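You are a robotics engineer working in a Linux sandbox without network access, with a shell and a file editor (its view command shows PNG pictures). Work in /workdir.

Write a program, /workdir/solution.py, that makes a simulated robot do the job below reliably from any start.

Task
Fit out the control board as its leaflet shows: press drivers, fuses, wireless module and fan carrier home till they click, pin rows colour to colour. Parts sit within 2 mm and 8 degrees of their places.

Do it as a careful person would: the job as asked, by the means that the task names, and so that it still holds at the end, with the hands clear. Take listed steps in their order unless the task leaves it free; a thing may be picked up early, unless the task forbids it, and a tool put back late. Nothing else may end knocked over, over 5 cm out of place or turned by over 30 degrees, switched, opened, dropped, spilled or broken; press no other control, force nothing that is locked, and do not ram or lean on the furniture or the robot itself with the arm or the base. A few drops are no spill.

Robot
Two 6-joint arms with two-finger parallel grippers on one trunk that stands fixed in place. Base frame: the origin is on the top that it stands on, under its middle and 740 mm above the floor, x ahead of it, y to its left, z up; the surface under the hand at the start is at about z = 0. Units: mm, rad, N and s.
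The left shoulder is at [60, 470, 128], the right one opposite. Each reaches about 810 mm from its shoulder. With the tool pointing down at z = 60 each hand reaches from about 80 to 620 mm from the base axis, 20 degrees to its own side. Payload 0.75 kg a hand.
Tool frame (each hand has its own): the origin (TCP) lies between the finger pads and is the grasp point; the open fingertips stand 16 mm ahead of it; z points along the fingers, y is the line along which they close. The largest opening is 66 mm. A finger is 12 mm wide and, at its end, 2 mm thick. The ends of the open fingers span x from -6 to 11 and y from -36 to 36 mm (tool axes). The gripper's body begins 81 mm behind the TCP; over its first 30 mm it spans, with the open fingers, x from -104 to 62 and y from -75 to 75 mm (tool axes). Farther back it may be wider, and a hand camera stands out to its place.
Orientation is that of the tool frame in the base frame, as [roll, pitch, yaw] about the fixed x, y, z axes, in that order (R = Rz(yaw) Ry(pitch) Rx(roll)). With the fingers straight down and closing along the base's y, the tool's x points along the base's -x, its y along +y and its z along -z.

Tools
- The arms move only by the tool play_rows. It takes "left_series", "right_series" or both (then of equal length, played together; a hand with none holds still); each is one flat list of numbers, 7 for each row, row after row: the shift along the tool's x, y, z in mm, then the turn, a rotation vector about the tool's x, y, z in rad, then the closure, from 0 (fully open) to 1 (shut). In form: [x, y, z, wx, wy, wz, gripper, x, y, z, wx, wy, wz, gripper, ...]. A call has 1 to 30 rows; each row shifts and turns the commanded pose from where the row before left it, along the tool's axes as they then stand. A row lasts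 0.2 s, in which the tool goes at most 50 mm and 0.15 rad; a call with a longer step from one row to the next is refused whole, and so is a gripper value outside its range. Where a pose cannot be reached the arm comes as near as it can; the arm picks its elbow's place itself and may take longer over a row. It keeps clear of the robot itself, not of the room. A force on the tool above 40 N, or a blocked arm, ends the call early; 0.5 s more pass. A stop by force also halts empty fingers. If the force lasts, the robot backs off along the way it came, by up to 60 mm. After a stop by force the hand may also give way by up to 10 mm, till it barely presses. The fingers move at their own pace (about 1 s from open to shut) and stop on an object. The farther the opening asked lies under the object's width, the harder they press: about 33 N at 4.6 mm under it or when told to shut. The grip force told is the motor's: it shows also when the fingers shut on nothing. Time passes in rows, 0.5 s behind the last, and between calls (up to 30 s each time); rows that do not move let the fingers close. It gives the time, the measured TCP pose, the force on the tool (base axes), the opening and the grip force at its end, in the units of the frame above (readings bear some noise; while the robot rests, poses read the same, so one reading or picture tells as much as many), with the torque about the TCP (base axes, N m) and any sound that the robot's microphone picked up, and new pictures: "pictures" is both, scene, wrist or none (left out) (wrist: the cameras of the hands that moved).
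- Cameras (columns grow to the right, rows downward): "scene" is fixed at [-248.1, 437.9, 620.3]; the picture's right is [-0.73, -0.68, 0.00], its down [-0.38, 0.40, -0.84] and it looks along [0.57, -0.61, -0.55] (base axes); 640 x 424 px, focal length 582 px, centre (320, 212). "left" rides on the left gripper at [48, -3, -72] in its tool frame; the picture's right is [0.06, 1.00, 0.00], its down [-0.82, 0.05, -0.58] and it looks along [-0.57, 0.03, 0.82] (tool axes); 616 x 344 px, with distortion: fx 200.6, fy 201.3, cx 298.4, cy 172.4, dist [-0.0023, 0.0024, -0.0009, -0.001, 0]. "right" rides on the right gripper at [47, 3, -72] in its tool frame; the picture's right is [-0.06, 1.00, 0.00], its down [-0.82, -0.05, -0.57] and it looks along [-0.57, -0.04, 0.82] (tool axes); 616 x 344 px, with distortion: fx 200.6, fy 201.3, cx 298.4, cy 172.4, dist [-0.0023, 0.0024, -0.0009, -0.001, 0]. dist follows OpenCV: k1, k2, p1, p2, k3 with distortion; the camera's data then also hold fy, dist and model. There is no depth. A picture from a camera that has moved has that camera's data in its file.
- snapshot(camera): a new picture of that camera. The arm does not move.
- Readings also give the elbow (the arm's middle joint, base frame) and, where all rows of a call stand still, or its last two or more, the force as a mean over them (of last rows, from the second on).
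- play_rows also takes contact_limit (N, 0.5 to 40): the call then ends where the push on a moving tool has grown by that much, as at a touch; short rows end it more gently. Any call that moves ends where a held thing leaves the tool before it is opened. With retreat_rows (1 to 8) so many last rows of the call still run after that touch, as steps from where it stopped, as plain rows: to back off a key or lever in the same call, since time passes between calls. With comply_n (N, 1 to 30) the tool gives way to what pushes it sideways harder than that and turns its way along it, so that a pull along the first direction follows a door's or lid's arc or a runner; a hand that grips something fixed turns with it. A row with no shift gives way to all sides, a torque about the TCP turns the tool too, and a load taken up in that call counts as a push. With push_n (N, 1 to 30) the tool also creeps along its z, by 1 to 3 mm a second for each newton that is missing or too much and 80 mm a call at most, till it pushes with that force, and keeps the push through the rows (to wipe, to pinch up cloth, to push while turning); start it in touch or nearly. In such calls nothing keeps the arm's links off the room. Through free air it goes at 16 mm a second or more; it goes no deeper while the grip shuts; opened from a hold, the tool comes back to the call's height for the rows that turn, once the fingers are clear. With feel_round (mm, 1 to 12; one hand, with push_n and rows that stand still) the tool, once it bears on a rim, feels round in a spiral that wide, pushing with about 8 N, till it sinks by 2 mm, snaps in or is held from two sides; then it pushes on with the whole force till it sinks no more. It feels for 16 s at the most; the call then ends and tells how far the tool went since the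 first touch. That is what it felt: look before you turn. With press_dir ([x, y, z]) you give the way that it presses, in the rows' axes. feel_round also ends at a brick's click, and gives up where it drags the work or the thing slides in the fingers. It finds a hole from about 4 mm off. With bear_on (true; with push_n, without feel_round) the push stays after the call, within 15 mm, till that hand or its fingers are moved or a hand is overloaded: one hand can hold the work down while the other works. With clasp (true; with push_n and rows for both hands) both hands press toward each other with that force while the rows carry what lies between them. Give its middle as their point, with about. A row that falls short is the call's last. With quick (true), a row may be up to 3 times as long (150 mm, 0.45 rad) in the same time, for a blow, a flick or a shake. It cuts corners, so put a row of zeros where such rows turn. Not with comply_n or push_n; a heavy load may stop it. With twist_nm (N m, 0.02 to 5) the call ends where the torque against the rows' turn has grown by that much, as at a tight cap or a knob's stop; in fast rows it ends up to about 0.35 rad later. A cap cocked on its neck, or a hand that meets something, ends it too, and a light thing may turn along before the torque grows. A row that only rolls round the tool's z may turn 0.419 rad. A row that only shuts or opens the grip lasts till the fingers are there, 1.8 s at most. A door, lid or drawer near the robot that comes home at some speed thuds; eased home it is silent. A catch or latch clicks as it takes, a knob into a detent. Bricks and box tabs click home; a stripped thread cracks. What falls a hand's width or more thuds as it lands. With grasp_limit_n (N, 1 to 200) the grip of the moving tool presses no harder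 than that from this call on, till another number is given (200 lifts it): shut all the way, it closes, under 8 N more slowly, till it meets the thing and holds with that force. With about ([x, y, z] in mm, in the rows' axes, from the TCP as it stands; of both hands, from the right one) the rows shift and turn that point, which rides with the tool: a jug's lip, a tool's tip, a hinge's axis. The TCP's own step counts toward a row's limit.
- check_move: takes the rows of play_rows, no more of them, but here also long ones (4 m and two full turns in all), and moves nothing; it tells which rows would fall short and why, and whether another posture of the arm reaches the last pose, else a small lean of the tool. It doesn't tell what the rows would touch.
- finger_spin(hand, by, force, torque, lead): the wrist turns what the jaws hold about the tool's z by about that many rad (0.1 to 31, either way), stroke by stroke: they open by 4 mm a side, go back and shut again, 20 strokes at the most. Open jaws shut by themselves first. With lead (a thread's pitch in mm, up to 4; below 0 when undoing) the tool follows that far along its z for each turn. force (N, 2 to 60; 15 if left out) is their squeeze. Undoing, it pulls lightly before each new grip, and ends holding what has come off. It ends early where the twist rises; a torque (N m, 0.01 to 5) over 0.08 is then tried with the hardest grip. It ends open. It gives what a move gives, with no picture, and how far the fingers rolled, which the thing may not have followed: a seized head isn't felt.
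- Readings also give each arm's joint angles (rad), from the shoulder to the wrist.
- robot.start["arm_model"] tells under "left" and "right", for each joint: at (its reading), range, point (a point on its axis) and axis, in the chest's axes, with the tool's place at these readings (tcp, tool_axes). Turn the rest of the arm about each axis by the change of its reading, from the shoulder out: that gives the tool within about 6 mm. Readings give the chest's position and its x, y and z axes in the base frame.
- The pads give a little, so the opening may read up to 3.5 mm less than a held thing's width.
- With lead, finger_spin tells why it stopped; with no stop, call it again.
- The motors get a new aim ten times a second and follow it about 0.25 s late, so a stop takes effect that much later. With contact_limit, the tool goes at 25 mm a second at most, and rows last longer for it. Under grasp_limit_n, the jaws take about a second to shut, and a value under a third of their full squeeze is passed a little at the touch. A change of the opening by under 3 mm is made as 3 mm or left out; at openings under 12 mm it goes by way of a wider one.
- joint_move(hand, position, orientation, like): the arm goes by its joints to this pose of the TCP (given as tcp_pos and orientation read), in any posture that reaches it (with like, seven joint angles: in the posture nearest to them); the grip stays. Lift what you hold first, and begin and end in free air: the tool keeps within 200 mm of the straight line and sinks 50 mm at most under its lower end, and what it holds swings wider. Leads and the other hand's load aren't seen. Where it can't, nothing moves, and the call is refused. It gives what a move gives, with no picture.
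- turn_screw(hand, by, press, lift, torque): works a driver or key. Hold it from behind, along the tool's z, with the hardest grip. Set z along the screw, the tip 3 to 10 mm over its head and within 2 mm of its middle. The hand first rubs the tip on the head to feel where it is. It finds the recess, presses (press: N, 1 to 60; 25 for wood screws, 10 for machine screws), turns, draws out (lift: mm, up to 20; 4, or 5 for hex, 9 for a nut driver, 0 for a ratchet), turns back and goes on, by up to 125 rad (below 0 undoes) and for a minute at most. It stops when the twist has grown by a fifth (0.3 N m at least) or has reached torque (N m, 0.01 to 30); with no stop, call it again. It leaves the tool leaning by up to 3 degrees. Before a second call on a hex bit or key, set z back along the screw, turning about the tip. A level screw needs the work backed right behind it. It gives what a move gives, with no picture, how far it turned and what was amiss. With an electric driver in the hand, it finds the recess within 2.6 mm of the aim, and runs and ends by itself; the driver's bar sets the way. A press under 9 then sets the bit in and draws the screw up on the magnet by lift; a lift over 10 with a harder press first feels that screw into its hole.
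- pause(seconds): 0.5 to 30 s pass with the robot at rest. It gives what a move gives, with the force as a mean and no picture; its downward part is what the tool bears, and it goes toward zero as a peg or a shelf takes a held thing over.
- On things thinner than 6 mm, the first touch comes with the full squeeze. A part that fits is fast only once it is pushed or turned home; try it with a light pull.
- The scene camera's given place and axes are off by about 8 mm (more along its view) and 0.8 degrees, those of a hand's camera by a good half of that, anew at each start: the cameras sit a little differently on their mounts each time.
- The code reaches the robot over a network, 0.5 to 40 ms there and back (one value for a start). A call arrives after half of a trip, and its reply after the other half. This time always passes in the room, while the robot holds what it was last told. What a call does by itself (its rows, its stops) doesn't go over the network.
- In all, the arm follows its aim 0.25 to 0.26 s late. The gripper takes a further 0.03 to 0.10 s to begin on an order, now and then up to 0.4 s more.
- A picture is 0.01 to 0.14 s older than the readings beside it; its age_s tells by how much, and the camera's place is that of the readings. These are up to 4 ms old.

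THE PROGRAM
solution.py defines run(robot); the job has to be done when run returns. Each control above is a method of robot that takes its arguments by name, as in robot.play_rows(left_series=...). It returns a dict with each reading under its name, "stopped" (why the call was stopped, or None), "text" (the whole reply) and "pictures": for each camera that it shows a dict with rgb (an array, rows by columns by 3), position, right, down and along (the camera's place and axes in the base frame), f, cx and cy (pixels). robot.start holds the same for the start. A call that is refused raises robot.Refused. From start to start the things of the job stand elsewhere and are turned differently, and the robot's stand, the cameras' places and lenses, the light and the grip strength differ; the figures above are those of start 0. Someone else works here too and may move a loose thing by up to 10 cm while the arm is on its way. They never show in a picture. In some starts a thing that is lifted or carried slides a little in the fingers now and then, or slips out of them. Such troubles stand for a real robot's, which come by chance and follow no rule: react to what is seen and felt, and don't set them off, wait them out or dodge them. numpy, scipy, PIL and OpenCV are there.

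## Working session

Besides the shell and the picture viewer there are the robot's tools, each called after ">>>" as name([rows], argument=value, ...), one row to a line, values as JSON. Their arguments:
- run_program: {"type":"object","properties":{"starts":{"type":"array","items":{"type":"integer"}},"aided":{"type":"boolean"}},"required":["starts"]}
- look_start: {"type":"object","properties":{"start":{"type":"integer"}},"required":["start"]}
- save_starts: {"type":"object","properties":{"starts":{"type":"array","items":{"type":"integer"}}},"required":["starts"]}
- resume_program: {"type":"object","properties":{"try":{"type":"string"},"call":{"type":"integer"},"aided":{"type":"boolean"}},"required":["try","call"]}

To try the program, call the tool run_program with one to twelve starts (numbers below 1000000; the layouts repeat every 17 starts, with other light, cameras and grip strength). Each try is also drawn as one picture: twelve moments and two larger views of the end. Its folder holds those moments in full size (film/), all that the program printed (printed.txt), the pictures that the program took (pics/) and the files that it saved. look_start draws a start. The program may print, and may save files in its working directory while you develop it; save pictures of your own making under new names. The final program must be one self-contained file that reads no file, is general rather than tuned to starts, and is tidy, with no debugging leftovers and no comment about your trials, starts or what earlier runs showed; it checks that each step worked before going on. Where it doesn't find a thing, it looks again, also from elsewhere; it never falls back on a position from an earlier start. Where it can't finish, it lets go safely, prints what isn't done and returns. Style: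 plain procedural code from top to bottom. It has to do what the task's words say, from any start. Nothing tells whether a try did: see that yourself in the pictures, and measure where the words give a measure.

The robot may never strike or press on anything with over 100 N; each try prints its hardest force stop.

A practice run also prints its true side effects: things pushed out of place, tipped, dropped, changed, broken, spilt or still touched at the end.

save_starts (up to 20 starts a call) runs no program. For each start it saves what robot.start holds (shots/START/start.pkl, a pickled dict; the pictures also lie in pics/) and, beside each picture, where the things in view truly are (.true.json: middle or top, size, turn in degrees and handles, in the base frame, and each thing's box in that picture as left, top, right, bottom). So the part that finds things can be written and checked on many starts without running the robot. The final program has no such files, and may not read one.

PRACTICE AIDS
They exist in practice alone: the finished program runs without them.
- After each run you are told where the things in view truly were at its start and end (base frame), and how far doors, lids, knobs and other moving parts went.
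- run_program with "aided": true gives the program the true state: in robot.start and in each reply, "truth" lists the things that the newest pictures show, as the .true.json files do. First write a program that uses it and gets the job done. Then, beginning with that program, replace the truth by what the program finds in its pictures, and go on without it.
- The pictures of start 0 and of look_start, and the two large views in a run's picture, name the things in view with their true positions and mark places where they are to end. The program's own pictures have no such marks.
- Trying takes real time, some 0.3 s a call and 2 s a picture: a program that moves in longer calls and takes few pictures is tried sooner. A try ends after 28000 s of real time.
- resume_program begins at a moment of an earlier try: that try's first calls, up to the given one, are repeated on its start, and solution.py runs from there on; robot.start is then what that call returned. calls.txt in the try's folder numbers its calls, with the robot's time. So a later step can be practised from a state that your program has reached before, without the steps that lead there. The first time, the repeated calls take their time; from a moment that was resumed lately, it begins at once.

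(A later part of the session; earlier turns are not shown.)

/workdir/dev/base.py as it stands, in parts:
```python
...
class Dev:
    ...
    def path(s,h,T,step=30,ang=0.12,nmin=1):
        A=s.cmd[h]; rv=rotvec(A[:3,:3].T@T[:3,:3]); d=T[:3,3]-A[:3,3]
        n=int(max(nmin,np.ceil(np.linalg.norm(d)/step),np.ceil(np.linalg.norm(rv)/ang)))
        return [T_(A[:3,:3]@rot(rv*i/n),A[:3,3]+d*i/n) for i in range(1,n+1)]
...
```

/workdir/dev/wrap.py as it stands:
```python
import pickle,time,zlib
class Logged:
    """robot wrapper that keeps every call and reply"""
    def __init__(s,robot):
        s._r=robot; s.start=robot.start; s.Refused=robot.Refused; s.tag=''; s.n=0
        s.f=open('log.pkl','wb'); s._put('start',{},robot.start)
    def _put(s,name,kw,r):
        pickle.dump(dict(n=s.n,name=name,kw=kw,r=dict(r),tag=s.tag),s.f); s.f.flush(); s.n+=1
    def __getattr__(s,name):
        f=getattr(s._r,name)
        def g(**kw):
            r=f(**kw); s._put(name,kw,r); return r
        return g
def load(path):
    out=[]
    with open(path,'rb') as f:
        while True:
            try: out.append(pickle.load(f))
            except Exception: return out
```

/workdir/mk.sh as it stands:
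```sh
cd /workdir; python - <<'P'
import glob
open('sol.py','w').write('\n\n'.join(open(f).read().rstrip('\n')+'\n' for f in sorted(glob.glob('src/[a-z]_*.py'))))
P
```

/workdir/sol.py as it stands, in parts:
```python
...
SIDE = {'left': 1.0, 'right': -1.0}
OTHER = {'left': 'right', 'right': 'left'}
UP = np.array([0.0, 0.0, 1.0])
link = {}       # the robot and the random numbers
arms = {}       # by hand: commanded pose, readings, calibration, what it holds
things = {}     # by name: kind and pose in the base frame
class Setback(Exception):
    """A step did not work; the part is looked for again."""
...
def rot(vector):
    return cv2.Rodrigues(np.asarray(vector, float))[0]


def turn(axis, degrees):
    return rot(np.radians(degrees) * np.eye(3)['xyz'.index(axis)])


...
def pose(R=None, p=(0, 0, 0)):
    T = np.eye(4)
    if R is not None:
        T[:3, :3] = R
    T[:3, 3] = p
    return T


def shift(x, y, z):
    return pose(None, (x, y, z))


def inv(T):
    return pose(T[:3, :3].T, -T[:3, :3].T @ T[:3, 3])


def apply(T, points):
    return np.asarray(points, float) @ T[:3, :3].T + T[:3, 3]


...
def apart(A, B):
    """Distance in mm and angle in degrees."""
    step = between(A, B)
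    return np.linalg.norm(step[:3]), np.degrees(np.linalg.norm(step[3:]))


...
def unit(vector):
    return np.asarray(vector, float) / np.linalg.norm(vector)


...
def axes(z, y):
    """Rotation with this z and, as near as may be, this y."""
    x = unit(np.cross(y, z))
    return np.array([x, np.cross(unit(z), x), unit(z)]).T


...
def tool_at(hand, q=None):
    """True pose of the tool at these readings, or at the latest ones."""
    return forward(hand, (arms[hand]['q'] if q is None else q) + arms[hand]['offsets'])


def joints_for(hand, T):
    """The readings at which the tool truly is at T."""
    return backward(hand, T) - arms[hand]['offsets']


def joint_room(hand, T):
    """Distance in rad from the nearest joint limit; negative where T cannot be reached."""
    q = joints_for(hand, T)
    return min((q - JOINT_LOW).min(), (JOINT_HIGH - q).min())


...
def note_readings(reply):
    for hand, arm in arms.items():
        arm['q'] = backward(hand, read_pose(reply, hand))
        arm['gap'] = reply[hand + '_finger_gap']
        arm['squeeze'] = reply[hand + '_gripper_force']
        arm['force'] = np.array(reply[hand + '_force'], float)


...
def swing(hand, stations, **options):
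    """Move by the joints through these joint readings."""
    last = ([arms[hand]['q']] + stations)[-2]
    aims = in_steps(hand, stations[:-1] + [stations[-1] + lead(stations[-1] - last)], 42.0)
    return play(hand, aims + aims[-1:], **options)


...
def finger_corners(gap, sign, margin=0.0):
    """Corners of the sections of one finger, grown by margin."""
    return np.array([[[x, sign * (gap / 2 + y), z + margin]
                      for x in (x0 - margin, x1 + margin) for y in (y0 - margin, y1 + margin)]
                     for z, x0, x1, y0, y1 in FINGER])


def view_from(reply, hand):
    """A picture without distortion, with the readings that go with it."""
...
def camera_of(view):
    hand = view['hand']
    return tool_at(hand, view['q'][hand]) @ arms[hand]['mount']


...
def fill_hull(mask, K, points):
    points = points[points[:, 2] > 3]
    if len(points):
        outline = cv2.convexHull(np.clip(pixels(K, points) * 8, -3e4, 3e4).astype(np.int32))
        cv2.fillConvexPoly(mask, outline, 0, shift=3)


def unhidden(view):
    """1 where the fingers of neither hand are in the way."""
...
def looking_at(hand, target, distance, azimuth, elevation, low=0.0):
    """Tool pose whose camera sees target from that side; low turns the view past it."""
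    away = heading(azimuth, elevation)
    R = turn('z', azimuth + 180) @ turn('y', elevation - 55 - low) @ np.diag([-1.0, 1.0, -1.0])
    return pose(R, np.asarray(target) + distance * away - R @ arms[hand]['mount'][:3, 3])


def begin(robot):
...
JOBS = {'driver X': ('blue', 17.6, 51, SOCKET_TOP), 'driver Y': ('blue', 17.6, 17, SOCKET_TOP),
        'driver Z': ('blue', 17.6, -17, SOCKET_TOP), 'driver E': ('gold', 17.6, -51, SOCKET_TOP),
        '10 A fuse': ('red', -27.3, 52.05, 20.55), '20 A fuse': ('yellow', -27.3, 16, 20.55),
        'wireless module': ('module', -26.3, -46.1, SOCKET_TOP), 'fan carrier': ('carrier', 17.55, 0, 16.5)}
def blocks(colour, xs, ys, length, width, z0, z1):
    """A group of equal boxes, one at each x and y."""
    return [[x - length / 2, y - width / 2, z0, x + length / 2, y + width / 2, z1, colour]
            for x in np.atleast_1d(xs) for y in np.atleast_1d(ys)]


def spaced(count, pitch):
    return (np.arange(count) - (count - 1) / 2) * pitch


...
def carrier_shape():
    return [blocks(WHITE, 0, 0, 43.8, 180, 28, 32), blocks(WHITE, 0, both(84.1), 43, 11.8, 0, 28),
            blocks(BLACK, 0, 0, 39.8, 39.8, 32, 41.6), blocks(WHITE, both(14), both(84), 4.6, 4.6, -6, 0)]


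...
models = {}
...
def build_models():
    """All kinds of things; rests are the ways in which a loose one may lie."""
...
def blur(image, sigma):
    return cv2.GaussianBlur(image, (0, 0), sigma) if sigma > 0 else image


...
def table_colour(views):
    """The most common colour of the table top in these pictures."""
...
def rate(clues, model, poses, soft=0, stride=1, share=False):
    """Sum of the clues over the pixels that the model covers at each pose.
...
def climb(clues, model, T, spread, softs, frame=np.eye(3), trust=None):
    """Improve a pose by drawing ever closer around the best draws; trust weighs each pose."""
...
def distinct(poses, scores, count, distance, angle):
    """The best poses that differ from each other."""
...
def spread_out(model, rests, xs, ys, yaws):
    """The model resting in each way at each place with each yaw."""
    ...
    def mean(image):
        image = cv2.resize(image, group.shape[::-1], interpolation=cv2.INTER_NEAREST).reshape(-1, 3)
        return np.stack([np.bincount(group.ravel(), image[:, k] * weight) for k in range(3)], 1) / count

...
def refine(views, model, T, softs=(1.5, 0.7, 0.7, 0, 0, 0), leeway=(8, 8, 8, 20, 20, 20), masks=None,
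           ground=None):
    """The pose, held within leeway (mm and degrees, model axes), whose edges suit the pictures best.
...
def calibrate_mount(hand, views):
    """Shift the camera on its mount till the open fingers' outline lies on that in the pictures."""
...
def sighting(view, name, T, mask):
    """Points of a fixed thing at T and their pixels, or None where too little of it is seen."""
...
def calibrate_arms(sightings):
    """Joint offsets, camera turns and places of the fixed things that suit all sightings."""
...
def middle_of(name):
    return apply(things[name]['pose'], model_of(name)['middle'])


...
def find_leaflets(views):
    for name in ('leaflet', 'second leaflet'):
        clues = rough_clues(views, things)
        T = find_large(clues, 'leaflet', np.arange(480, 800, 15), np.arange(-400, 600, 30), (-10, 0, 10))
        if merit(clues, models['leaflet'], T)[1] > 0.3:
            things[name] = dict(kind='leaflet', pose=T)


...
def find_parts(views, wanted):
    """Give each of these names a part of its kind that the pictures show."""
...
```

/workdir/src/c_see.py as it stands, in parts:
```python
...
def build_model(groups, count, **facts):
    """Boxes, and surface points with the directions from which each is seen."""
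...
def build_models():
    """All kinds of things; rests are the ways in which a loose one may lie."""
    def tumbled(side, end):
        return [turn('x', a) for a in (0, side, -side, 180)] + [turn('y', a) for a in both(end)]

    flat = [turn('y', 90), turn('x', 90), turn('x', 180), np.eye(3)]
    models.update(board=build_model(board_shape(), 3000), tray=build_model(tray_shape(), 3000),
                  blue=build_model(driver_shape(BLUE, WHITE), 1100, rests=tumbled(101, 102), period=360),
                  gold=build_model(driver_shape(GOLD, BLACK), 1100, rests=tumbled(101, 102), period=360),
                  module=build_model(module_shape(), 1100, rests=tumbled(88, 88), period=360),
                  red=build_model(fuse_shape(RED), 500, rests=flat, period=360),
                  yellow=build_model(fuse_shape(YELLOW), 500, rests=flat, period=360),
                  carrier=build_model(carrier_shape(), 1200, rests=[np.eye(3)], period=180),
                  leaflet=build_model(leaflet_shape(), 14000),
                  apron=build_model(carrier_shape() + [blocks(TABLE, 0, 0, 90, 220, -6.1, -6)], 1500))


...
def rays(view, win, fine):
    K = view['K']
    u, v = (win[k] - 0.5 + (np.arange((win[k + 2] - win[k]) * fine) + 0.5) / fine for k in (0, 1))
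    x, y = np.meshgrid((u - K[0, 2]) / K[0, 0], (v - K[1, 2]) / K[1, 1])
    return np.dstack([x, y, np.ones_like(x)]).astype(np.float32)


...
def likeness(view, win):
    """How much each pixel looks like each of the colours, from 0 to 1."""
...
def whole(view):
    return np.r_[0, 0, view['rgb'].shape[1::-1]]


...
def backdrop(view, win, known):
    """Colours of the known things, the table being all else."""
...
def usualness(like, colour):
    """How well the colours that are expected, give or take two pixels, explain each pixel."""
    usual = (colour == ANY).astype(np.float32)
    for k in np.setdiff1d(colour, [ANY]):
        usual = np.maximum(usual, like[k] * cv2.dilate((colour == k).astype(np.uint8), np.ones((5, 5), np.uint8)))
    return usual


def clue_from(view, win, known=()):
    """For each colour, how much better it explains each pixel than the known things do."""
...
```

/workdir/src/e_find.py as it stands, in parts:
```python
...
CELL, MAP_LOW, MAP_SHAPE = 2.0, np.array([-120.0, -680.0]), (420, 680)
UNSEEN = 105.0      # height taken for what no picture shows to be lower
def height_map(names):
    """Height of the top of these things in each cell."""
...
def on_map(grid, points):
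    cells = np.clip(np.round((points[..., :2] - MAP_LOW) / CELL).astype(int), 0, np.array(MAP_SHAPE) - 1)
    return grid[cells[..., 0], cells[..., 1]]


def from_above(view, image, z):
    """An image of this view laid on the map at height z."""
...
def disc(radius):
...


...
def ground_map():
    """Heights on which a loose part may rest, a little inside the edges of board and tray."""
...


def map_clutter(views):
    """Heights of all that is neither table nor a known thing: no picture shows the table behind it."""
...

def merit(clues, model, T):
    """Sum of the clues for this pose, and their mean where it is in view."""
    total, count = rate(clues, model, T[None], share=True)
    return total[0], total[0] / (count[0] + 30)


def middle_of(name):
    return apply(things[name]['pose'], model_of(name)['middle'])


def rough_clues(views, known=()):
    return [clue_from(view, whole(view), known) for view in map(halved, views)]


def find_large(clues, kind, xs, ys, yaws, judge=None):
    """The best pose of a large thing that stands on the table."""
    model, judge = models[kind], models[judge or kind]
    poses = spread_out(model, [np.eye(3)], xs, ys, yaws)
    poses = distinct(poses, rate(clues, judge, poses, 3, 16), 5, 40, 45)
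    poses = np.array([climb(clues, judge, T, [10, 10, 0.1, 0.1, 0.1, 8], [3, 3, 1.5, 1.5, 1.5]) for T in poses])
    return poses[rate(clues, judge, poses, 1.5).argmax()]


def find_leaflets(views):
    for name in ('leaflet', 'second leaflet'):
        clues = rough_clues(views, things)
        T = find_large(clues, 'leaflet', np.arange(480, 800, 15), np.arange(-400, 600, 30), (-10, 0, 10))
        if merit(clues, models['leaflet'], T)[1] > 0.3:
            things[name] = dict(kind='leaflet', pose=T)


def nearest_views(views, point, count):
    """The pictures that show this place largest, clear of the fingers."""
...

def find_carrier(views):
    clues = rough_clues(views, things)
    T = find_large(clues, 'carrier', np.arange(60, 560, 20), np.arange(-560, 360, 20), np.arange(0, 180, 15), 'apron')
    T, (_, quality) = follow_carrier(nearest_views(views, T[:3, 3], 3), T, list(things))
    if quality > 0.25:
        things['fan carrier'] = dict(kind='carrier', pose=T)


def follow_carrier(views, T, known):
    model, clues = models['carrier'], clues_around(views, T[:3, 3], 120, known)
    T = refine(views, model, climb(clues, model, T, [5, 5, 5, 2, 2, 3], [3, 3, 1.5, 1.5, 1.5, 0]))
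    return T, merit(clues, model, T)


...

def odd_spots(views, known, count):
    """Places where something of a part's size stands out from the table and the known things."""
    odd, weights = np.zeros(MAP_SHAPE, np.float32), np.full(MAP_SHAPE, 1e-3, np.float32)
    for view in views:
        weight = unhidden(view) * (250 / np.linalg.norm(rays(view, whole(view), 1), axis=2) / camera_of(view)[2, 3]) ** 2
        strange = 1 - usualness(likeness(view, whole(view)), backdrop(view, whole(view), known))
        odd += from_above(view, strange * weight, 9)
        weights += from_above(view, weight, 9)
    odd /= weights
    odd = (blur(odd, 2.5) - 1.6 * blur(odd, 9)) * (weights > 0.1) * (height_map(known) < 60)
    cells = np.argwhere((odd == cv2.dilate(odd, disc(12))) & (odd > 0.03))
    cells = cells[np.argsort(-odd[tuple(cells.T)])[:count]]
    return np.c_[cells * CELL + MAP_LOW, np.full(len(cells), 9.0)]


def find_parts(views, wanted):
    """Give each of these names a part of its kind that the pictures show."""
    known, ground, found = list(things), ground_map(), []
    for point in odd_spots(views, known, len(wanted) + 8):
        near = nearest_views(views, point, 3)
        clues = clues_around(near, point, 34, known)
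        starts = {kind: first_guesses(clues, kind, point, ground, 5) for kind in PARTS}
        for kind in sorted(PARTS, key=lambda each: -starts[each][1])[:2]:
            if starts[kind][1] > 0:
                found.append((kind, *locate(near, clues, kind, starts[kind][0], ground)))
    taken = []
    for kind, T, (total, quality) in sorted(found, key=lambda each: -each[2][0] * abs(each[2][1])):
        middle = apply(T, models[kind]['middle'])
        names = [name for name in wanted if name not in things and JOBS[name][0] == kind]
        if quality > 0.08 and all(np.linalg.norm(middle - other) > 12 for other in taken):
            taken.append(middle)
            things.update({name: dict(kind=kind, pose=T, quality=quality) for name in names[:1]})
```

View /workdir/v/a.png

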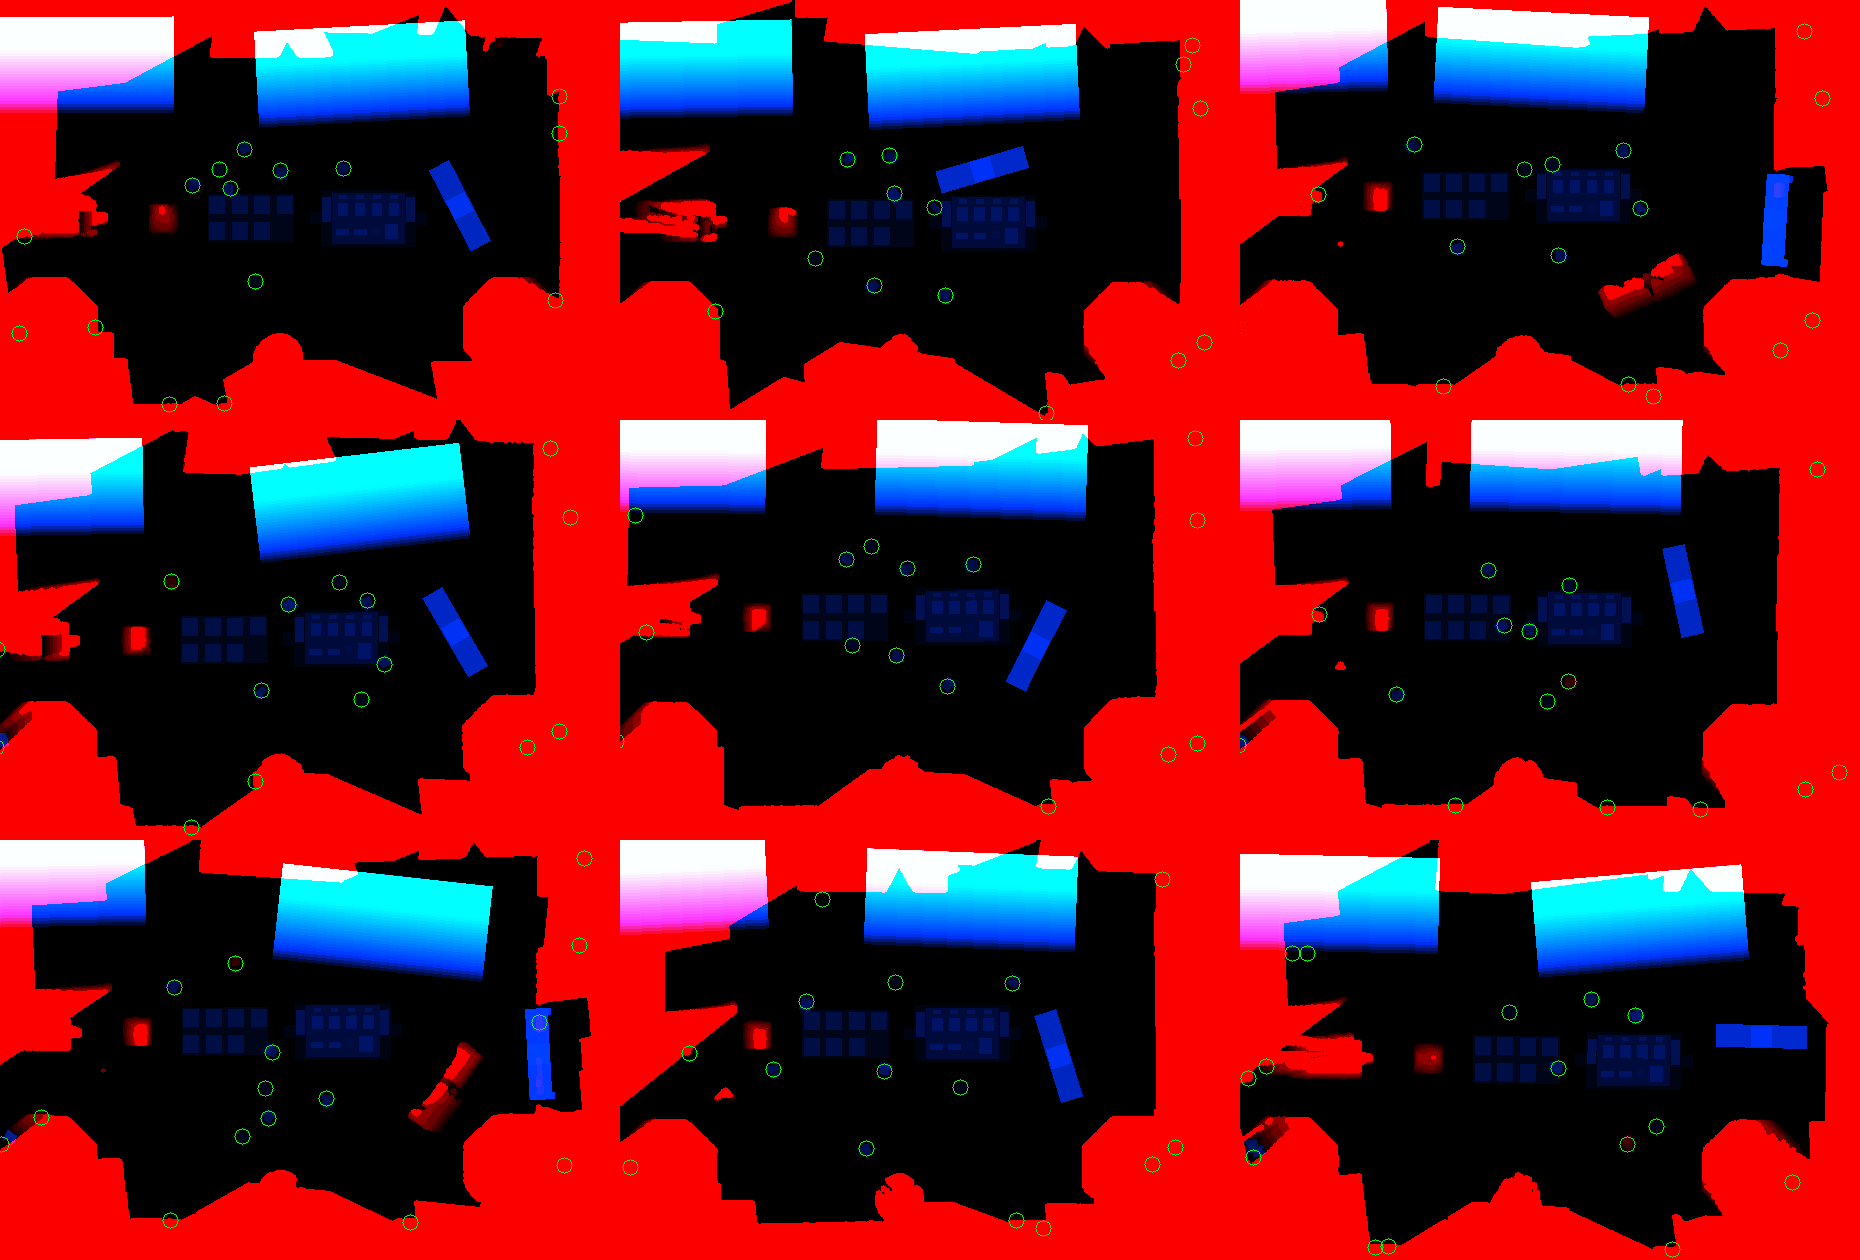

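```bash
cd /workdir && python - <<'P'
s=open('src/e_find.py').read()
a=s.index('def find_large'); b=s.index('def find_leaflets')
s=s[:a]+'''def find_large(clues, kind, xs, ys, yaws, judge=None):
    """The best pose of a large thing that stands on the table; a judge's mean counts, not the sum."""
    def scores(poses, soft, stride):
        total, count = rate(clues, model, poses, soft, stride, share=True)
        return total / (count + 1000) if judge else total

    model, poses = models[judge or kind], spread_out(models[kind], [np.eye(3)], xs, ys, yaws)
    poses = distinct(poses, scores(poses, 3, 16), 5, 40, 45)
    poses = np.array([climb(clues, model, T, [10, 10, 0.1, 0.1, 0.1, 8], [3, 3, 1.5, 1.5, 1.5]) for T in poses])
    return poses[scores(poses, 1.5, 1).argmax()]


'''+s[b:]
s=s.replace('''    odd = (blur(odd, 2.5) - 1.6 * blur(odd, 9)) * (weights > 0.1) * (height_map(known) < 60)
''','''    open_ground = blur((link['clutter'] == UNSEEN).astype(np.float32), 14) < 0.25
    odd = (blur(odd, 2.5) - 1.6 * blur(odd, 9)) * (weights > 0.3) * open_ground * (height_map(known) < 60)
''')
s=s.replace('''    known, ground, found = list(things), ground_map(), []
''','''    known, ground, found = list(things), ground_map(), []
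    map_clutter(views)
''')
s=s.replace("for name in names[:1]})\n","for name in names[:1]})\n    map_clutter(views)\n")
open('src/e_find.py','w').write(s)
P
sh mk.sh; cd dev; python t9.py | cut -c1-260
```

```text
Traceback (most recent call last):
  File "/workdir/dev/t9.py", line 6, in <module>
    find_leaflets(V); t1=time.time(); find_carrier(V); t2=time.time(); spots=odd_spots(V,list(things),15); find_parts(V,list(JOBS)[:7]); t3=time.time(); map_clutter(V); t4=time.time()
                                                                             ~~~~~~~~~^^^^^^^^^^^^^^^^^^^
  File "/workdir/sol.py", line 1024, in odd_spots
    open_ground = blur((link['clutter'] == UNSEEN).astype(np.float32), 14) < 0.25
                        ~~~~^^^^^^^^^^^
KeyError: 'clutter'
```

```bash
cd /workdir/dev; sed -i 's/spots=odd_spots(V,list(things),15);/map_clutter(V); spots=odd_spots(V,list(things),15);/' t9.py; python t9.py | cut -c1-260 | sed 's/leaflet:[a-z]* [0-9]* t0.0 q0.00 | //g'
```

```text
007_start0 2.2 1.5 6.4 0.4 missing []
    carrier:fan 2 t1/0 q0.00 | yellow:yel 2 t91/90 q0.62 | gold:gol 4 t98/101 q0.51 | blue:blu 2 t101/101 q0.48 | blue:blu 3 t100/101 q0.44 | red:red 3 t90/90 q0.66 | module:wir 4 t2/0 q0.39 | blue:blu 2 t1
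007_start3 2.2 1.6 5.8 0.3 missing []
    carrier:fan 8 t1/0 q0.00 | red:red 7 t91/90 q0.69 | gold:gol 8 t100/101 q0.52 | blue:blu 8 t105/101 q0.51 | blue:blu 8 t106/101 q0.55 | blue:blu 8 t103/101 q0.46 | module:str 82 t44/0 q0.28 | yellow:yel
008_start4 1.8 0.9 5.9 0.4 missing []
    carrier:blu 279 t14/102 q0.00 | red:red 3 t80/98 q0.64 | gold:gol 4 t104/101 q0.48 | yellow:yel 4 t84/90 q0.56 | blue:blu 4 t103/101 q0.37 | module:wir 5 t1/0 q0.28 | blue:blu 4 t105/101 q0.33 | blue:
008_start5 2.1 1.4 6.6 0.4 missing []
    carrier:fan 5 t1/0 q0.00 | red:red 4 t88/90 q0.72 | blue:blu 4 t99/101 q0.53 | blue:blu 3 t98/101 q0.55 | gold:gol 5 t102/101 q0.50 | yellow:yel 1 t90/90 q0.41 | module:wir 5 t2/0 q0.31 | blue:blu 3 t
008_start6 2.5 1.3 6.4 0.3 missing []
    carrier:fan 246 t15/0 q0.00 | gold:gol 5 t101/101 q0.51 | blue:blu 5 t101/101 q0.55 | yellow:yel 6 t85/90 q0.60 | red:red 6 t96/97 q0.64 | blue:blu 5 t99/101 q0.50 | module:wir 4 t2/0 q0.37 | blue:blu
008_start8 1.8 1.3 6.0 0.4 missing []
    carrier:fan 12 t0/0 q0.00 | red:red 9 t88/90 q0.69 | yellow:yel 10 t90/90 q0.59 | gold:gol 8 t103/101 q0.50 | blue:blu 8 t100/101 q0.52 | blue:blu 7 t102/101 q0.47 | module:wir 9 t2/0 q0.34 | blue:blu
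008_start9 2.1 1.2 7.0 0.4 missing []
    carrier:fan 209 t13/0 q0.00 | blue:blu 5 t103/101 q0.46 | blue:blu 5 t101/101 q0.42 | blue:blu 6 t103/101 q0.44 | gold:gol 5 t118/118 q0.33 | red:red 6 t92/90 q0.33 | yellow:yel 5 t87/90 q0.24 | modu
008_start13 2.2 1.5 5.9 0.3 missing []
    carrier:fan 2 t0/0 q0.00 | red:red 2 t89/90 q0.70 | blue:blu 5 t102/101 q0.46 | blue:blu 3 t102/101 q0.43 | module:wir 1 t14/13 q0.29 | gold:gol 2 t100/101 q0.34 | blue:blu 2 t103/101 q0.36 | yellow:y
008_start14 1.6 0.9 4.9 0.3 missing ['driver E']
    carrier:fan 7 t2/0 q0.00 | blue:blu 7 t95/101 q0.53 | blue:blu 4 t101/101 q0.49 | yellow:yel 4 t93/90 q0.56 | blue:blu 5 t100/101 q0.41 | red:red 4 t90/90 q0.61 | module:wir 2 t0/0 q0.25
008_start16 2.2 1.1 7.0 0.4 missing []
    carrier:fan 385 t18/0 q0.00 | gold:gol 2 t103/101 q0.56 | blue:blu 5 t111/101 q0.54 | module:spa 18 t39/0 q0.47 | red:red 1 t87/90 q0.64 | blue:blu 1 t101/101 q0.44 | yellow:yel 0 t93/90 q0.53 | blue:bl
mem 253.144
```

```bash
cd /workdir && python - <<'P'
s=open('src/e_find.py').read()
a=s.index('def merit'); b=s.index('def middle_of')
s=s[:a]+'''def merit(clues, model, T):
    """Sum of the clues for this pose, and their mean less what is left unexplained around it."""
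    total, count = rate(clues, model, T[None], share=True)
    rims = [np.zeros(1)]
    for clue in clues:
        outside = np.ones(clue['free'].shape, np.uint8)
        fill_hull(outside, clue['K'], apply(clue['to_camera'] @ T, model['hull']))
        away = cv2.distanceTransform(outside, cv2.DIST_L2, 3)
        rims.append(clue['maps'][TABLE][(away > 2) & (away < 7) & (clue['free'] > 0)])
    return total[0], total[0] / (count[0] + 30) + 0.5 * min(np.concatenate(rims).mean() + 0.25, 0)


'''+s[b:]
a=s.index('def rough_clues'); b=s.index('def find_leaflets')
s=s[:a]+'''def rough_clues(views, known=()):
    return [clue_from(view, whole(view), known) for view in map(halved, views)]


def find_large(clues, kind, xs, ys, yaws):
    """The best pose of a large thing that stands on the table."""
    model, poses = models[kind], spread_out(models[kind], [np.eye(3)], xs, ys, yaws)
    poses = distinct(poses, rate(clues, model, poses, 3, 16), 3, 40, 45)
    poses = np.array([climb(clues, model, T, [10, 10, 0.1, 0.1, 0.1, 8], [3, 3, 1.5, 1.5, 1.5]) for T in poses])
    return poses[rate(clues, model, poses, 1.5).argmax()]


'''+s[b:]
a=s.index('def find_carrier'); b=s.index('def follow_carrier')
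s=s[:a]+'''def oddness(views, z):
    """For each cell at height z, the share of the pictures in which table and known things fail to explain it."""
    odd, weights = np.zeros(MAP_SHAPE, np.float32), np.zeros(MAP_SHAPE, np.float32)
    for view in views:
        weight = unhidden(view) * (250 / np.linalg.norm(rays(view, whole(view), 1), axis=2) / camera_of(view)[2, 3]) ** 2
        strange = 1 - usualness(likeness(view, whole(view)), backdrop(view, whole(view), things))
        odd += from_above(view, strange * weight, z)
        weights += from_above(view, weight, z)
    return (odd + 0.03) / (weights + 0.06)


def find_carrier(views):
    """Look for a bar of the carrier's size that stands out at the height of its deck."""
    odd = blur(oddness(views, 31), 2.5)
    poses = spread_out(models['carrier'], [np.eye(3)], np.arange(60, 560, 10), np.arange(-560, 400, 10), np.arange(0, 180, 10))
    lines = [on_map(odd, np.c_[np.full(9, x), spaced(9, 20), np.zeros(9), np.ones(9)] @ poses.transpose(0, 2, 1)).mean(1)
             for x in (-45, -10, 10, 45)]
    scores = np.minimum(lines[1], lines[2]) - np.maximum(lines[0], lines[3])
    found = [follow_carrier(nearest_views(views, T[:3, 3], 3), T, list(things))
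             for T in distinct(poses, scores, 2, 30, 180) if nearest_views(views, T[:3, 3], 1)]
    for T, (_, quality) in sorted(found, key=lambda each: each[1][1]):
        if quality > 0.15:
            things['fan carrier'] = dict(kind='carrier', pose=T, quality=quality)


'''+s[b:]
a=s.index('def odd_spots'); b=s.index('def find_parts')
s=s[:a]+'''def odd_spots(views, count):
    """Places where something of a part's size stands out from the table and the known things."""
    low, high = (blur(odd, 2.5) - 1.6 * blur(odd, 9) for odd in (oddness(views, 9), oddness(views, 22)))
    open_ground = (blur((link['clutter'] == UNSEEN).astype(np.float32), 14) < 0.25) & (height_map(things) < 60)
    odd = np.maximum(low, 0.9 * high) * open_ground
    cells = np.argwhere((odd == cv2.dilate(odd, disc(12))) & (odd > 0.03))
    cells = cells[np.argsort(-odd[tuple(cells.T)])[:count]]
    return np.c_[cells * CELL + MAP_LOW, np.where(low > 0.9 * high, 9.0, 20.0)[tuple(cells.T)]]


'''+s[b:]
s=s.replace("odd_spots(views, known, len(wanted) + 8)","odd_spots(views, len(wanted) + 6)")
open('src/e_find.py','w').write(s)
s=open('src/c_see.py').read()
s=s.replace(",\n                  apron=build_model(carrier_shape() + [blocks(TABLE, 0, 0, 90, 220, -6.1, -6)], 1500))",")")
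open('src/c_see.py','w').write(s)
P
sh mk.sh; cd dev;  sed -i 's/odd_spots(V,list(things),15)/odd_spots(V,15)/' t9.py; python t9.py | sed 's/leaflet:[a-z]* [0-9]* t0.0 q0.00 | //g'
```

```text
007_start0 1.5 1.5 7.4 0.4 missing []
    carrier:fan 2 t1/0 q0.75 | yellow:yel 2 t91/90 q0.62 | gold:gol 2 t102/101 q0.46 | blue:blu 2 t101/101 q0.49 | blue:blu 3 t100/101 q0.44 | red:red 3 t89/90 q0.66 | module:wir 4 t2/0 q0.39 | blue:blu 2 t176/180 q0.42
007_start3 1.4 1.5 7.4 0.3 missing ['20 A fuse']
    carrier:fan 8 t1/0 q0.77 | gold:gol 8 t100/101 q0.52 | red:red 7 t91/90 q0.69 | blue:blu 8 t104/101 q0.52 | blue:blu 8 t104/101 q0.55 | blue:blu 8 t103/101 q0.46 | module:wir 9 t16/18 q0.27
008_start4 1.3 1.3 5.8 0.3 missing []
    carrier:fan 4 t1/0 q0.33 | red:red 3 t80/98 q0.63 | gold:gol 4 t104/101 q0.47 | yellow:yel 4 t86/90 q0.56 | blue:blu 4 t103/101 q0.37 | module:wir 5 t1/0 q0.28 | blue:blu 4 t103/101 q0.33 | blue:blu 3 t96/102 q0.33
008_start5 1.0 1.1 5.2 0.3 missing []
    carrier:fan 5 t1/0 q0.76 | red:red 5 t89/90 q0.71 | blue:blu 5 t103/101 q0.50 | gold:gol 5 t102/101 q0.50 | blue:blu 4 t98/101 q0.55 | yellow:yel 1 t90/90 q0.41 | module:wir 5 t2/0 q0.31 | blue:blu 3 t102/101 q0.25
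008_start6 1.0 1.2 5.5 0.3 missing []
    carrier:fan 3 t1/0 q0.74 | gold:gol 5 t100/101 q0.51 | blue:blu 5 t101/101 q0.55 | yellow:yel 6 t84/90 q0.60 | red:red 6 t96/97 q0.64 | blue:blu 5 t99/101 q0.50 | module:wir 4 t2/0 q0.37 | blue:blu 6 t103/101 q0.42
008_start8 1.0 1.0 4.8 0.3 missing []
    carrier:fan 12 t0/0 q0.76 | red:red 9 t88/90 q0.69 | yellow:yel 10 t90/90 q0.59 | blue:blu 8 t101/101 q0.52 | blue:blu 7 t102/101 q0.47 | gold:gol 10 t99/101 q0.49 | module:wir 9 t2/0 q0.34 | blue:blu 8 t109/107 q0.28
008_start9 1.0 1.1 4.9 0.3 missing []
    carrier:fan 7 t0/0 q0.44 | blue:blu 5 t103/101 q0.46 | blue:blu 5 t101/101 q0.43 | blue:blu 6 t103/101 q0.44 | gold:gol 5 t118/118 q0.33 | red:red 6 t92/90 q0.33 | yellow:yel 5 t87/90 q0.24 | module:wir 6 t5/0 q0.11
008_start13 1.0 1.1 4.8 0.2 missing []
    carrier:fan 2 t0/0 q0.75 | red:red 2 t89/90 q0.70 | blue:blu 5 t101/101 q0.47 | blue:blu 3 t102/101 q0.44 | module:wir 1 t14/13 q0.29 | gold:gol 2 t101/101 q0.34 | blue:blu 2 t102/101 q0.36 | yellow:yel 2 t90/90 q0.24
008_start14 0.9 0.8 4.5 0.2 missing ['driver E']
    carrier:fan 7 t2/0 q0.71 | blue:blu 7 t95/101 q0.54 | blue:blu 4 t101/101 q0.49 | yellow:yel 4 t93/90 q0.57 | blue:blu 5 t101/101 q0.41 | red:red 4 t89/90 q0.62 | module:wir 2 t0/0 q0.25
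008_start16 1.0 1.1 5.0 0.3 missing []
    carrier:fan 1 t0/0 q0.59 | gold:gol 2 t103/101 q0.56 | blue:blu 5 t112/101 q0.54 | red:red 1 t87/90 q0.64 | blue:blu 1 t101/101 q0.44 | yellow:yel 0 t93/90 q0.53 | blue:blu 1 t101/101 q0.42 | module:wir 3 t3/0 q0.28
mem 245.64
```

```bash
cd /workdir && cat > src/f_plan.py <<'E'
# ---------------------------------------------------------------- ways

TIP = shift(3.5, 0, 16)     # between the ends of the fingers
BODY = np.array([[x * scale, y * scale, z] for z, scale in ((-81, 0.5), (-81, 1), (-120, 1), (-160, 0.7), (-230, 0.5))
                 for x, y in ((62, 0), (62, 35), (40, 75), (0, 75), (-40, 75), (-70, 50), (-104, 35), (-104, 0))])
BODY = np.vstack([BODY, BODY * [1, -1, 1]])


def obstacles(skip=()):
    """Height maps of all but these things, grown for the fingers (tight, roomy) and for the hand."""
    heights = np.maximum(height_map([name for name in things if name not in skip]), link['clutter'])
    for x, y, radius in ((0, 0, 45), (60, 470, 80), (60, -470, 80)):
        cell = ((np.array([x, y]) - MAP_LOW) / CELL).astype(int)
        cv2.circle(heights, (int(cell[1]), int(cell[0])), int(radius / CELL), 400, -1)
    return [cv2.dilate(heights, disc(radius)) for radius in (2, 6, 16)]


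def finger_points(gap):
    corners = np.concatenate([finger_corners(gap, sign) for sign in (1, -1)], axis=1)
    points = np.vstack([np.linspace(near, far, count) for near, far, count in zip(corners, corners[1:], (11, 4, 4))])
    return np.vstack([points, (points + np.roll(points, 2, axis=1)) / 2 * [1, 0, 1] + points * [0, 1, 0]]).reshape(-1, 3)


def headroom(poses, points, heights):
    """Least height over the map of these points at each pose."""
    placed = points @ poses[:, :3, :3].transpose(0, 2, 1) + poses[:, None, :3, 3]
    return (placed[..., 2] - on_map(heights, placed)).min(1)


def room_for(hand, poses, maps):
    """Least height of the hand and its load over the obstacles at each pose."""
    points, load = np.vstack([BODY, finger_points(arms[hand]['gap'])]), arms[hand]['holds']
    if load:
        points = np.vstack([points, apply(load['pose'], models[load['kind']]['points'][::10])])
    return headroom(np.array(poses), points, maps[2])


def backed(T, distance):
    return T @ shift(0, 0, -distance)


def travel(hand, T, **options):
    """Go to T by the shortest way that clears everything."""
    def drawn_back(U, lift, tuck):
        return shift(*(tuck * unit([60 - U[0, 3], 470 * SIDE[hand] - U[1, 3], 0]) + lift * UP)) @ U

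    maps, here, ways = obstacles(), tool_at(hand), []
    enough = min(20, room_for(hand, [here, T], maps).min() - 1)
    for lift, tuck in itertools.product((0, 40, 90, 150), (0, 70, 150)):
        level = max(here[2, 3], T[2, 3]) + lift
        via = [drawn_back(U, share * (level - U[2, 3]), share * tuck) for U, share in
               ((here, 0.3), (here, 1), (T, 1), (T, 0.3))] if lift else []
        if all(joint_room(hand, U) > 0.02 for U in via) and (lift or not tuck):
            stations = [joints_for(hand, U) for U in via + [T]]
            qs = [q for a, b in zip([arms[hand]['q']] + stations, stations)
                  for q in np.linspace(a, b, 2 + int(np.abs(b - a).max() / 0.06))]
            room = room_for(hand, [tool_at(hand, q) for q in qs], maps).min()
            ways.append((max(enough - room, 0), lift + tuck, stations))
            if room >= enough:
                break
    lack, _, stations = min(ways, key=lambda each: each[:2])
    if lack > 20:
        raise Setback('no free way')
    reply = swing(hand, stations, **options)
    if apart(tool_at(hand), T)[0] > 15:
        raise Setback('the %s hand did not get there' % hand)
    return reply


def park(hand):
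    T = pose(turn('y', 180), [200, 330 * SIDE[hand], 200])
    if apart(tool_at(hand), T)[0] > 30:
        travel(hand, T)


# ---------------------------------------------------------------- grips

# Closing axis, height of the middle on the part, width, how far the fingertips pass the middle, use:
# 'seat' from the part's top, 'pass' from elsewhere so that the top stays free, 'move' only to move it.
DRIVER_GRIPS = [(1, 11, 11.2, 4, 'seat'), (0, 11, 14.9, 4, 'seat'), (0, 1.5, 20.3, 4.5, 'pass'),
                (1, 1.5, 15.3, 5, 'pass'), (0, 11, 14.9, 3, 'move'), (2, 5.5, 23, 3, 'move')]
FUSE_GRIPS = [(0, 7, 4.85, 4, 'seat'), (1, 6, 19, 1.2, 'pass'), (0, 6, 4.85, 3, 'move'), (2, 3, 18.5, 1.2, 'move')]
GRIPS = dict(blue=DRIVER_GRIPS, gold=DRIVER_GRIPS, red=FUSE_GRIPS, yellow=FUSE_GRIPS,
             module=[(1, 3, 20.2, 2, 'seat'), (0, 3, 25.4, 2, 'seat'), (0, 2, 25.4, 5, 'pass'), (1, 2, 20.2, 5, 'pass')],
             carrier=[(1, 37, 39.8, 3, 'seat'), (0, 32, 43.8, 3, 'seat')])


def grips_on(kind, T=None):
    """Ways to hold a part: from its top, and from above as it lies at T."""
    for rank, (axis, height, width, depth, use) in enumerate(GRIPS[kind]):
        closing = np.eye(3)[axis]
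        if use == 'seat':
            ways = [(lean, rot(np.radians(lean) * closing) @ -UP) for lean in ((0,) if T is None else (0, 15, -15, 28, -28))]
        elif T is not None and abs(T[2, axis]) < 0.6:
            down = unit(T[2, axis] * closing - T[2, :3])
            ways = [(lean, rot(np.radians(lean) * closing) @ down) for lean in (0, 12, -12, 25, -25, 38, -38)]
        else:
            continue
        for (lean, way), flip, less in itertools.product(ways, (1, -1), (0,) if T is None else (0, 0.35, 0.7)):
            if T is None or T[2, :3] @ way < -0.7:
                tool = pose(axes(way, flip * closing), height * UP + depth * (1 - less) * way) @ inv(TIP)
                yield dict(tool=tool, axis=axis, width=width, use='move' if use == 'pass' and way[2] < -0.3 else use,
                           cost=rank + abs(lean) / 8 + 3 * less * depth)


def grip_cost(hand, grip, T, maps, spare):
    """How awkward it is to come down into this grip, opened by spare on each side; inf if it cannot be done."""
    tool = T @ grip['tool']
    poses = np.array([backed(tool, distance) for distance in (0, 8, 20, 45)])
    reach = min(joint_room(hand, U) for U in poses[[0, -1]])
    fingers = np.vstack([finger_points(grip['width'] + 2 * spare), finger_points(grip['width'])[:8]])
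    body = headroom(poses, BODY, maps[2]).min()
    if reach < 0.03 or body < -6 or headroom(poses, fingers, maps[0]).min() < 1:
        return np.inf
    return (grip['cost'] + 4 * (headroom(poses[:1], fingers, maps[1])[0] < 1) + max(15 - body, 0) / 3
            + 20 * max(0.2 - reach, 0) + 2 * (5 - spare))


def meetings(left, right, place):
    """Poses of a part at place in which the two hands can hold it by these grips, with their costs."""
    span = unit(left[:3, 2] - right[:3, 2])
    down = left[:3, 2] + right[:3, 2]
    own = axes(down if np.linalg.norm(down) > 0.2 else left[:3, 0], span)
    for azimuth, lean, roll in itertools.product((0, 25, -25, 50, -50), (0, -25, 25), (0, 15, -15)):
        T = pose(turn('z', azimuth) @ turn('y', lean) @ turn('x', roll) @ axes(-UP, [0, -1, 0]) @ own.T, place)
        reach = min(joint_room('left', T @ left), joint_room('right', T @ right), joint_room('right', T @ backed(right, 45)))
        if reach > 0.1:
            yield 10 * max(0.5 - reach, 0) + (abs(azimuth) + abs(lean) + abs(roll)) / 40, T
E
cat > src/g_survey.py <<'E'
# ---------------------------------------------------------------- looking round

# Camera places for the first look: x, y, and the side and steepness from which the camera looks.
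LOOKS = {'left': [(200, 100, 180, 75), (300, 220, 90, 75), (300, 300, 30, 75), (400, 160, 0, 90), (350, -20, 0, 90)],
         'right': [(200, -40, 180, 90), (300, -330, 180, 75), (300, -220, 130, 75), (300, -220, 90, 75), (400, -160, 0, 90)]}


def look_round():
    views = []
    for hand in SIDE:
        park(OTHER[hand])
        for x, y, azimuth, elevation in LOOKS[hand]:
            T = looking_at(hand, (x, y, 250), 0, azimuth, elevation)
            views.append(view_from(travel(hand, T, pictures='wrist'), hand))
    return views


def look_closely(hand, point, distance, sides, count):
    """Pictures of point from the first of these sides that the hand can get to."""
    views, maps = [], obstacles()
    for azimuth, elevation in sides:
        T = looking_at(hand, point, distance, azimuth, elevation, 15)
        if len(views) < count and joint_room(hand, T) > 0.1 and room_for(hand, [T], maps)[0] > 20:
            park(OTHER[hand])
            views.append(view_from(travel(hand, T, pictures='wrist'), hand))
    return views


def sightings_in(views):
    found = []
    for view, name in itertools.product(views, ('board', 'tray')):
        model, T, mask = models[name], things[name]['pose'], unhidden(view)
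        if sighting(view, name, T, mask):
            clues = rough_clues([view])
            T = refine([view], model, climb(clues, model, T, [12, 12, 8, 2, 2, 4], [3, 3, 2, 2, 1.1, 1.1, 1.1, 0]))
            if merit(clues, model, T)[1] > 0.3:
                found.append(sighting(view, name, T, mask))
    return [seen for seen in found if seen]


def find_loose_things(views):
    """Find anew all that is not yet seated."""
    wanted = [name for name in JOBS if not things.get(name, {}).get('seated')]
    for name in wanted:
        things.pop(name, None)
    if 'fan carrier' in wanted:
        find_carrier(views)
    find_parts(views, [name for name in wanted if name != 'fan carrier'])


def survey():
    """Calibrate the arms on board and tray, and find everything."""
    link['clutter'] = np.zeros(MAP_SHAPE, np.float32)
    views = look_round()
    for hand in SIDE:
        own = [view for view in views if view['hand'] == hand]
        calibrate_mount(hand, own)
        arms[hand]['table'] = table_colour(own)
    clues = rough_clues(views)
    for name in ('board', 'tray'):
        things[name] = dict(kind=name, pose=find_large(clues, name, np.arange(150, 470, 20), np.arange(-340, 300, 20),
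                                                      np.arange(-60, 61, 15)))
    del clues
    sightings = sightings_in(views)
    calibrate_arms(sightings)
    find_leaflets(views)
    map_clutter(views)
    close = look_closely('right', things['board']['pose'][:3, 3], 180,
                         [(180, 50), (270, 60), (90, 80), (225, 80), (135, 65), (315, 70), (180, 80)], 4)
    close += look_closely('left', things['tray']['pose'][:3, 3], 180,
                          [(180, 50), (90, 60), (0, 80), (135, 80), (45, 70), (225, 70), (180, 80)], 4)
    calibrate_arms(sightings + sightings_in(close))
    find_loose_things(views + close)
E
sh mk.sh
cat > dev/devrun.py <<'E'
import sys; sys.path[:0]=['/workdir','/workdir/dev']
import sol
from sol import *
from wrap import Logged
import pickle,time
np.set_printoptions(precision=2,suppress=True,linewidth=170)
def save_state(tag):
    R=link['robot']; pickle.dump((arms,things,link['clutter'],R.n-1),open(f'state_{tag}.pkl','wb')); print('STATE',tag,'call',R.n-1)
def load_state(robot,path):
    R=Logged(robot); a,t,c,n=pickle.load(open(path,'rb')); link.update(robot=R,random=np.random.default_rng(0),clutter=c); arms.update(a); things.update(t); note_readings(robot.start); return R
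def show(truth=None):
    for n in things:
        T=things[n]['pose']; print('  ',n,middle_of(n),'tilt %.0f'%np.degrees(np.arccos(T[2,2])),'q %.2f'%things[n].get('quality',0))
E
cat > solution.py <<'E'
import sys; sys.path[:0]=['/workdir','/workdir/dev']
from devrun import *
def run(robot):
    R=Logged(robot); begin(R); t=time.process_time(); build_models(); survey(); print('cpu',time.process_time()-t); show(); park('left'); save_state('survey')
E
```

```text
(no output)
```

>>> run_program(starts=[0,14], aided=true)

```text
start 0: the program ran to its end; ended at 95 s after 23 calls; force stops 0; side effects: none; picture: runs/009_start0/film.png
truly, at the start (base frame, mm): blue motor driver middle [349.0, 172.0, 7.0], turned 131.0 degrees; blue motor driver middle [338.0, 102.0, 12.0], turned 83.0 degrees; blue motor driver middle [422.0, 72.0, 7.0], turned 20.0 degrees; gold motor driver middle [379.0, -125.0, 7.0], turned 155.0 degrees; red fuse middle [151.0, 50.0, 3.0], turned 58.0 degrees; yellow fuse middle [380.0, 122.0, 3.0], turned -27.0 degrees; wireless module middle [369.0, -2.0, 7.0], turned -88.0 degrees; fan carrier middle [307.0, -359.0, 24.0], turned 28.0 degrees; spare gear middle [281.0, 234.0, 25.0], turned -90.0 degrees; board leaflet middle [568.0, -166.0, 133.0], turned -87.0 degrees; cover nut middle [281.0, 379.0, 97.0], turned -90.0 degrees; extruder cover middle [281.0, 424.0, 85.0], turned -90.0 degrees; stripped gear middle [281.0, 413.0, 68.0], turned -84.0 degrees; extruder leaflet middle [585.0, 424.0, 133.0], turned -90.0 degrees
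truly, at the end (base frame, mm): blue motor driver middle [349.0, 172.0, 7.0], turned 131.0 degrees; blue motor driver middle [338.0, 102.0, 12.0], turned 83.0 degrees; blue motor driver middle [422.0, 72.0, 7.0], turned 20.0 degrees; gold motor driver middle [379.0, -125.0, 7.0], turned 155.0 degrees; red fuse middle [151.0, 50.0, 3.0], turned 58.0 degrees; yellow fuse middle [380.0, 122.0, 3.0], turned -27.0 degrees; wireless module middle [369.0, -2.0, 7.0], turned -88.0 degrees; fan carrier middle [307.0, -359.0, 24.0], turned 28.0 degrees; spare gear middle [281.0, 234.0, 25.0], turned -90.0 degrees; extruder leaflet middle [585.0, 424.0, 133.0], turned -90.0 degrees; board leaflet middle [568.0, -166.0, 133.0], turned -87.0 degrees
cpu 24.729698011
   board [ 280.56 -178.01   10.36] tilt 0 q 0.00
   tray [281.35  56.51   7.01] tilt 0 q 0.00
   leaflet [ 572.94 -168.98  132.01] tilt 0 q 0.00
   second leaflet [591.37 420.25 132.03] tilt 0 q 0.00
   fan carrier [ 306.64 -360.78   23.12] tilt 1 q 0.75
   driver X [349.17 170.45   6.59] tilt 101 q 0.53
   20 A fuse [379.16 119.92   3.68] tilt 87 q 0.64
   driver E [ 378.8  -126.77    6.6 ] tilt 98 q 0.52
   10 A fuse [151.53  47.97   2.88] tilt 89 q 0.71
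   driver Y [422.13  69.62   6.63] tilt 101 q 0.50
   wireless module [369.73  -4.23   9.41] tilt 2 q 0.33
STATE survey call 23

start 14: the program ran to its end; ended at 95 s after 23 calls; force stops 0; side effects: none; picture: runs/009_start14/film.png
truly, at the start (base frame, mm): blue motor driver middle [266.0, -71.0, 11.0], turned 80.0 degrees; blue motor driver middle [404.0, -138.0, 7.0], turned 44.0 degrees; blue motor driver middle [372.0, -233.0, 7.0], turned 102.0 degrees; gold motor driver middle [286.0, -35.0, 17.0], turned -39.0 degrees; red fuse middle [149.0, -277.0, 3.0], turned -147.0 degrees; yellow fuse middle [379.0, 21.0, 3.0], turned -108.0 degrees; wireless module middle [117.0, -219.0, 7.0], turned 51.0 degrees; fan carrier middle [333.0, -482.0, 24.0], turned -91.0 degrees; extruder leaflet middle [585.0, 374.0, 133.0], turned -90.0 degrees; board leaflet middle [557.0, -237.0, 133.0], turned -84.0 degrees; spare gear middle [281.0, 184.0, 25.0], turned -90.0 degrees
truly, at the end (base frame, mm): blue motor driver middle [266.0, -71.0, 11.0], turned 80.0 degrees; blue motor driver middle [404.0, -138.0, 7.0], turned 44.0 degrees; blue motor driver middle [372.0, -233.0, 7.0], turned 102.0 degrees; gold motor driver middle [286.0, -35.0, 17.0], turned -39.0 degrees; red fuse middle [149.0, -277.0, 3.0], turned -147.0 degrees; yellow fuse middle [379.0, 21.0, 3.0], turned -108.0 degrees; wireless module middle [117.0, -219.0, 7.0], turned 51.0 degrees; fan carrier middle [333.0, -482.0, 24.0], turned -91.0 degrees; spare gear middle [281.0, 184.0, 25.0], turned -90.0 degrees; board leaflet middle [557.0, -237.0, 133.0], turned -84.0 degrees; extruder leaflet middle [585.0, 374.0, 133.0], turned -90.0 degrees
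cpu 22.891143908
   board [ 277.04 -228.75   10.36] tilt 0 q 0.00
   tray [279.99   6.22   7.01] tilt 0 q 0.00
   leaflet [ 556.71 -239.05  132.01] tilt 0 q 0.00
   second leaflet [588.22 373.78 132.01] tilt 0 q 0.00
   fan carrier [ 325.38 -484.89   23.98] tilt 2 q 0.74
   10 A fuse [ 144.79 -278.02    3.09] tilt 88 q 0.68
   driver X [ 368.16 -236.49    8.38] tilt 101 q 0.52
   driver Y [264.18 -73.3   12.19] tilt 100 q 0.45
   20 A fuse [378.17  17.83   3.35] tilt 90 q 0.59
   wireless module [ 112.36 -219.03    5.53] tilt 1 q 0.32
   driver Z [ 402.21 -142.9     8.58] tilt 103 q 0.38
STATE survey call 23
```

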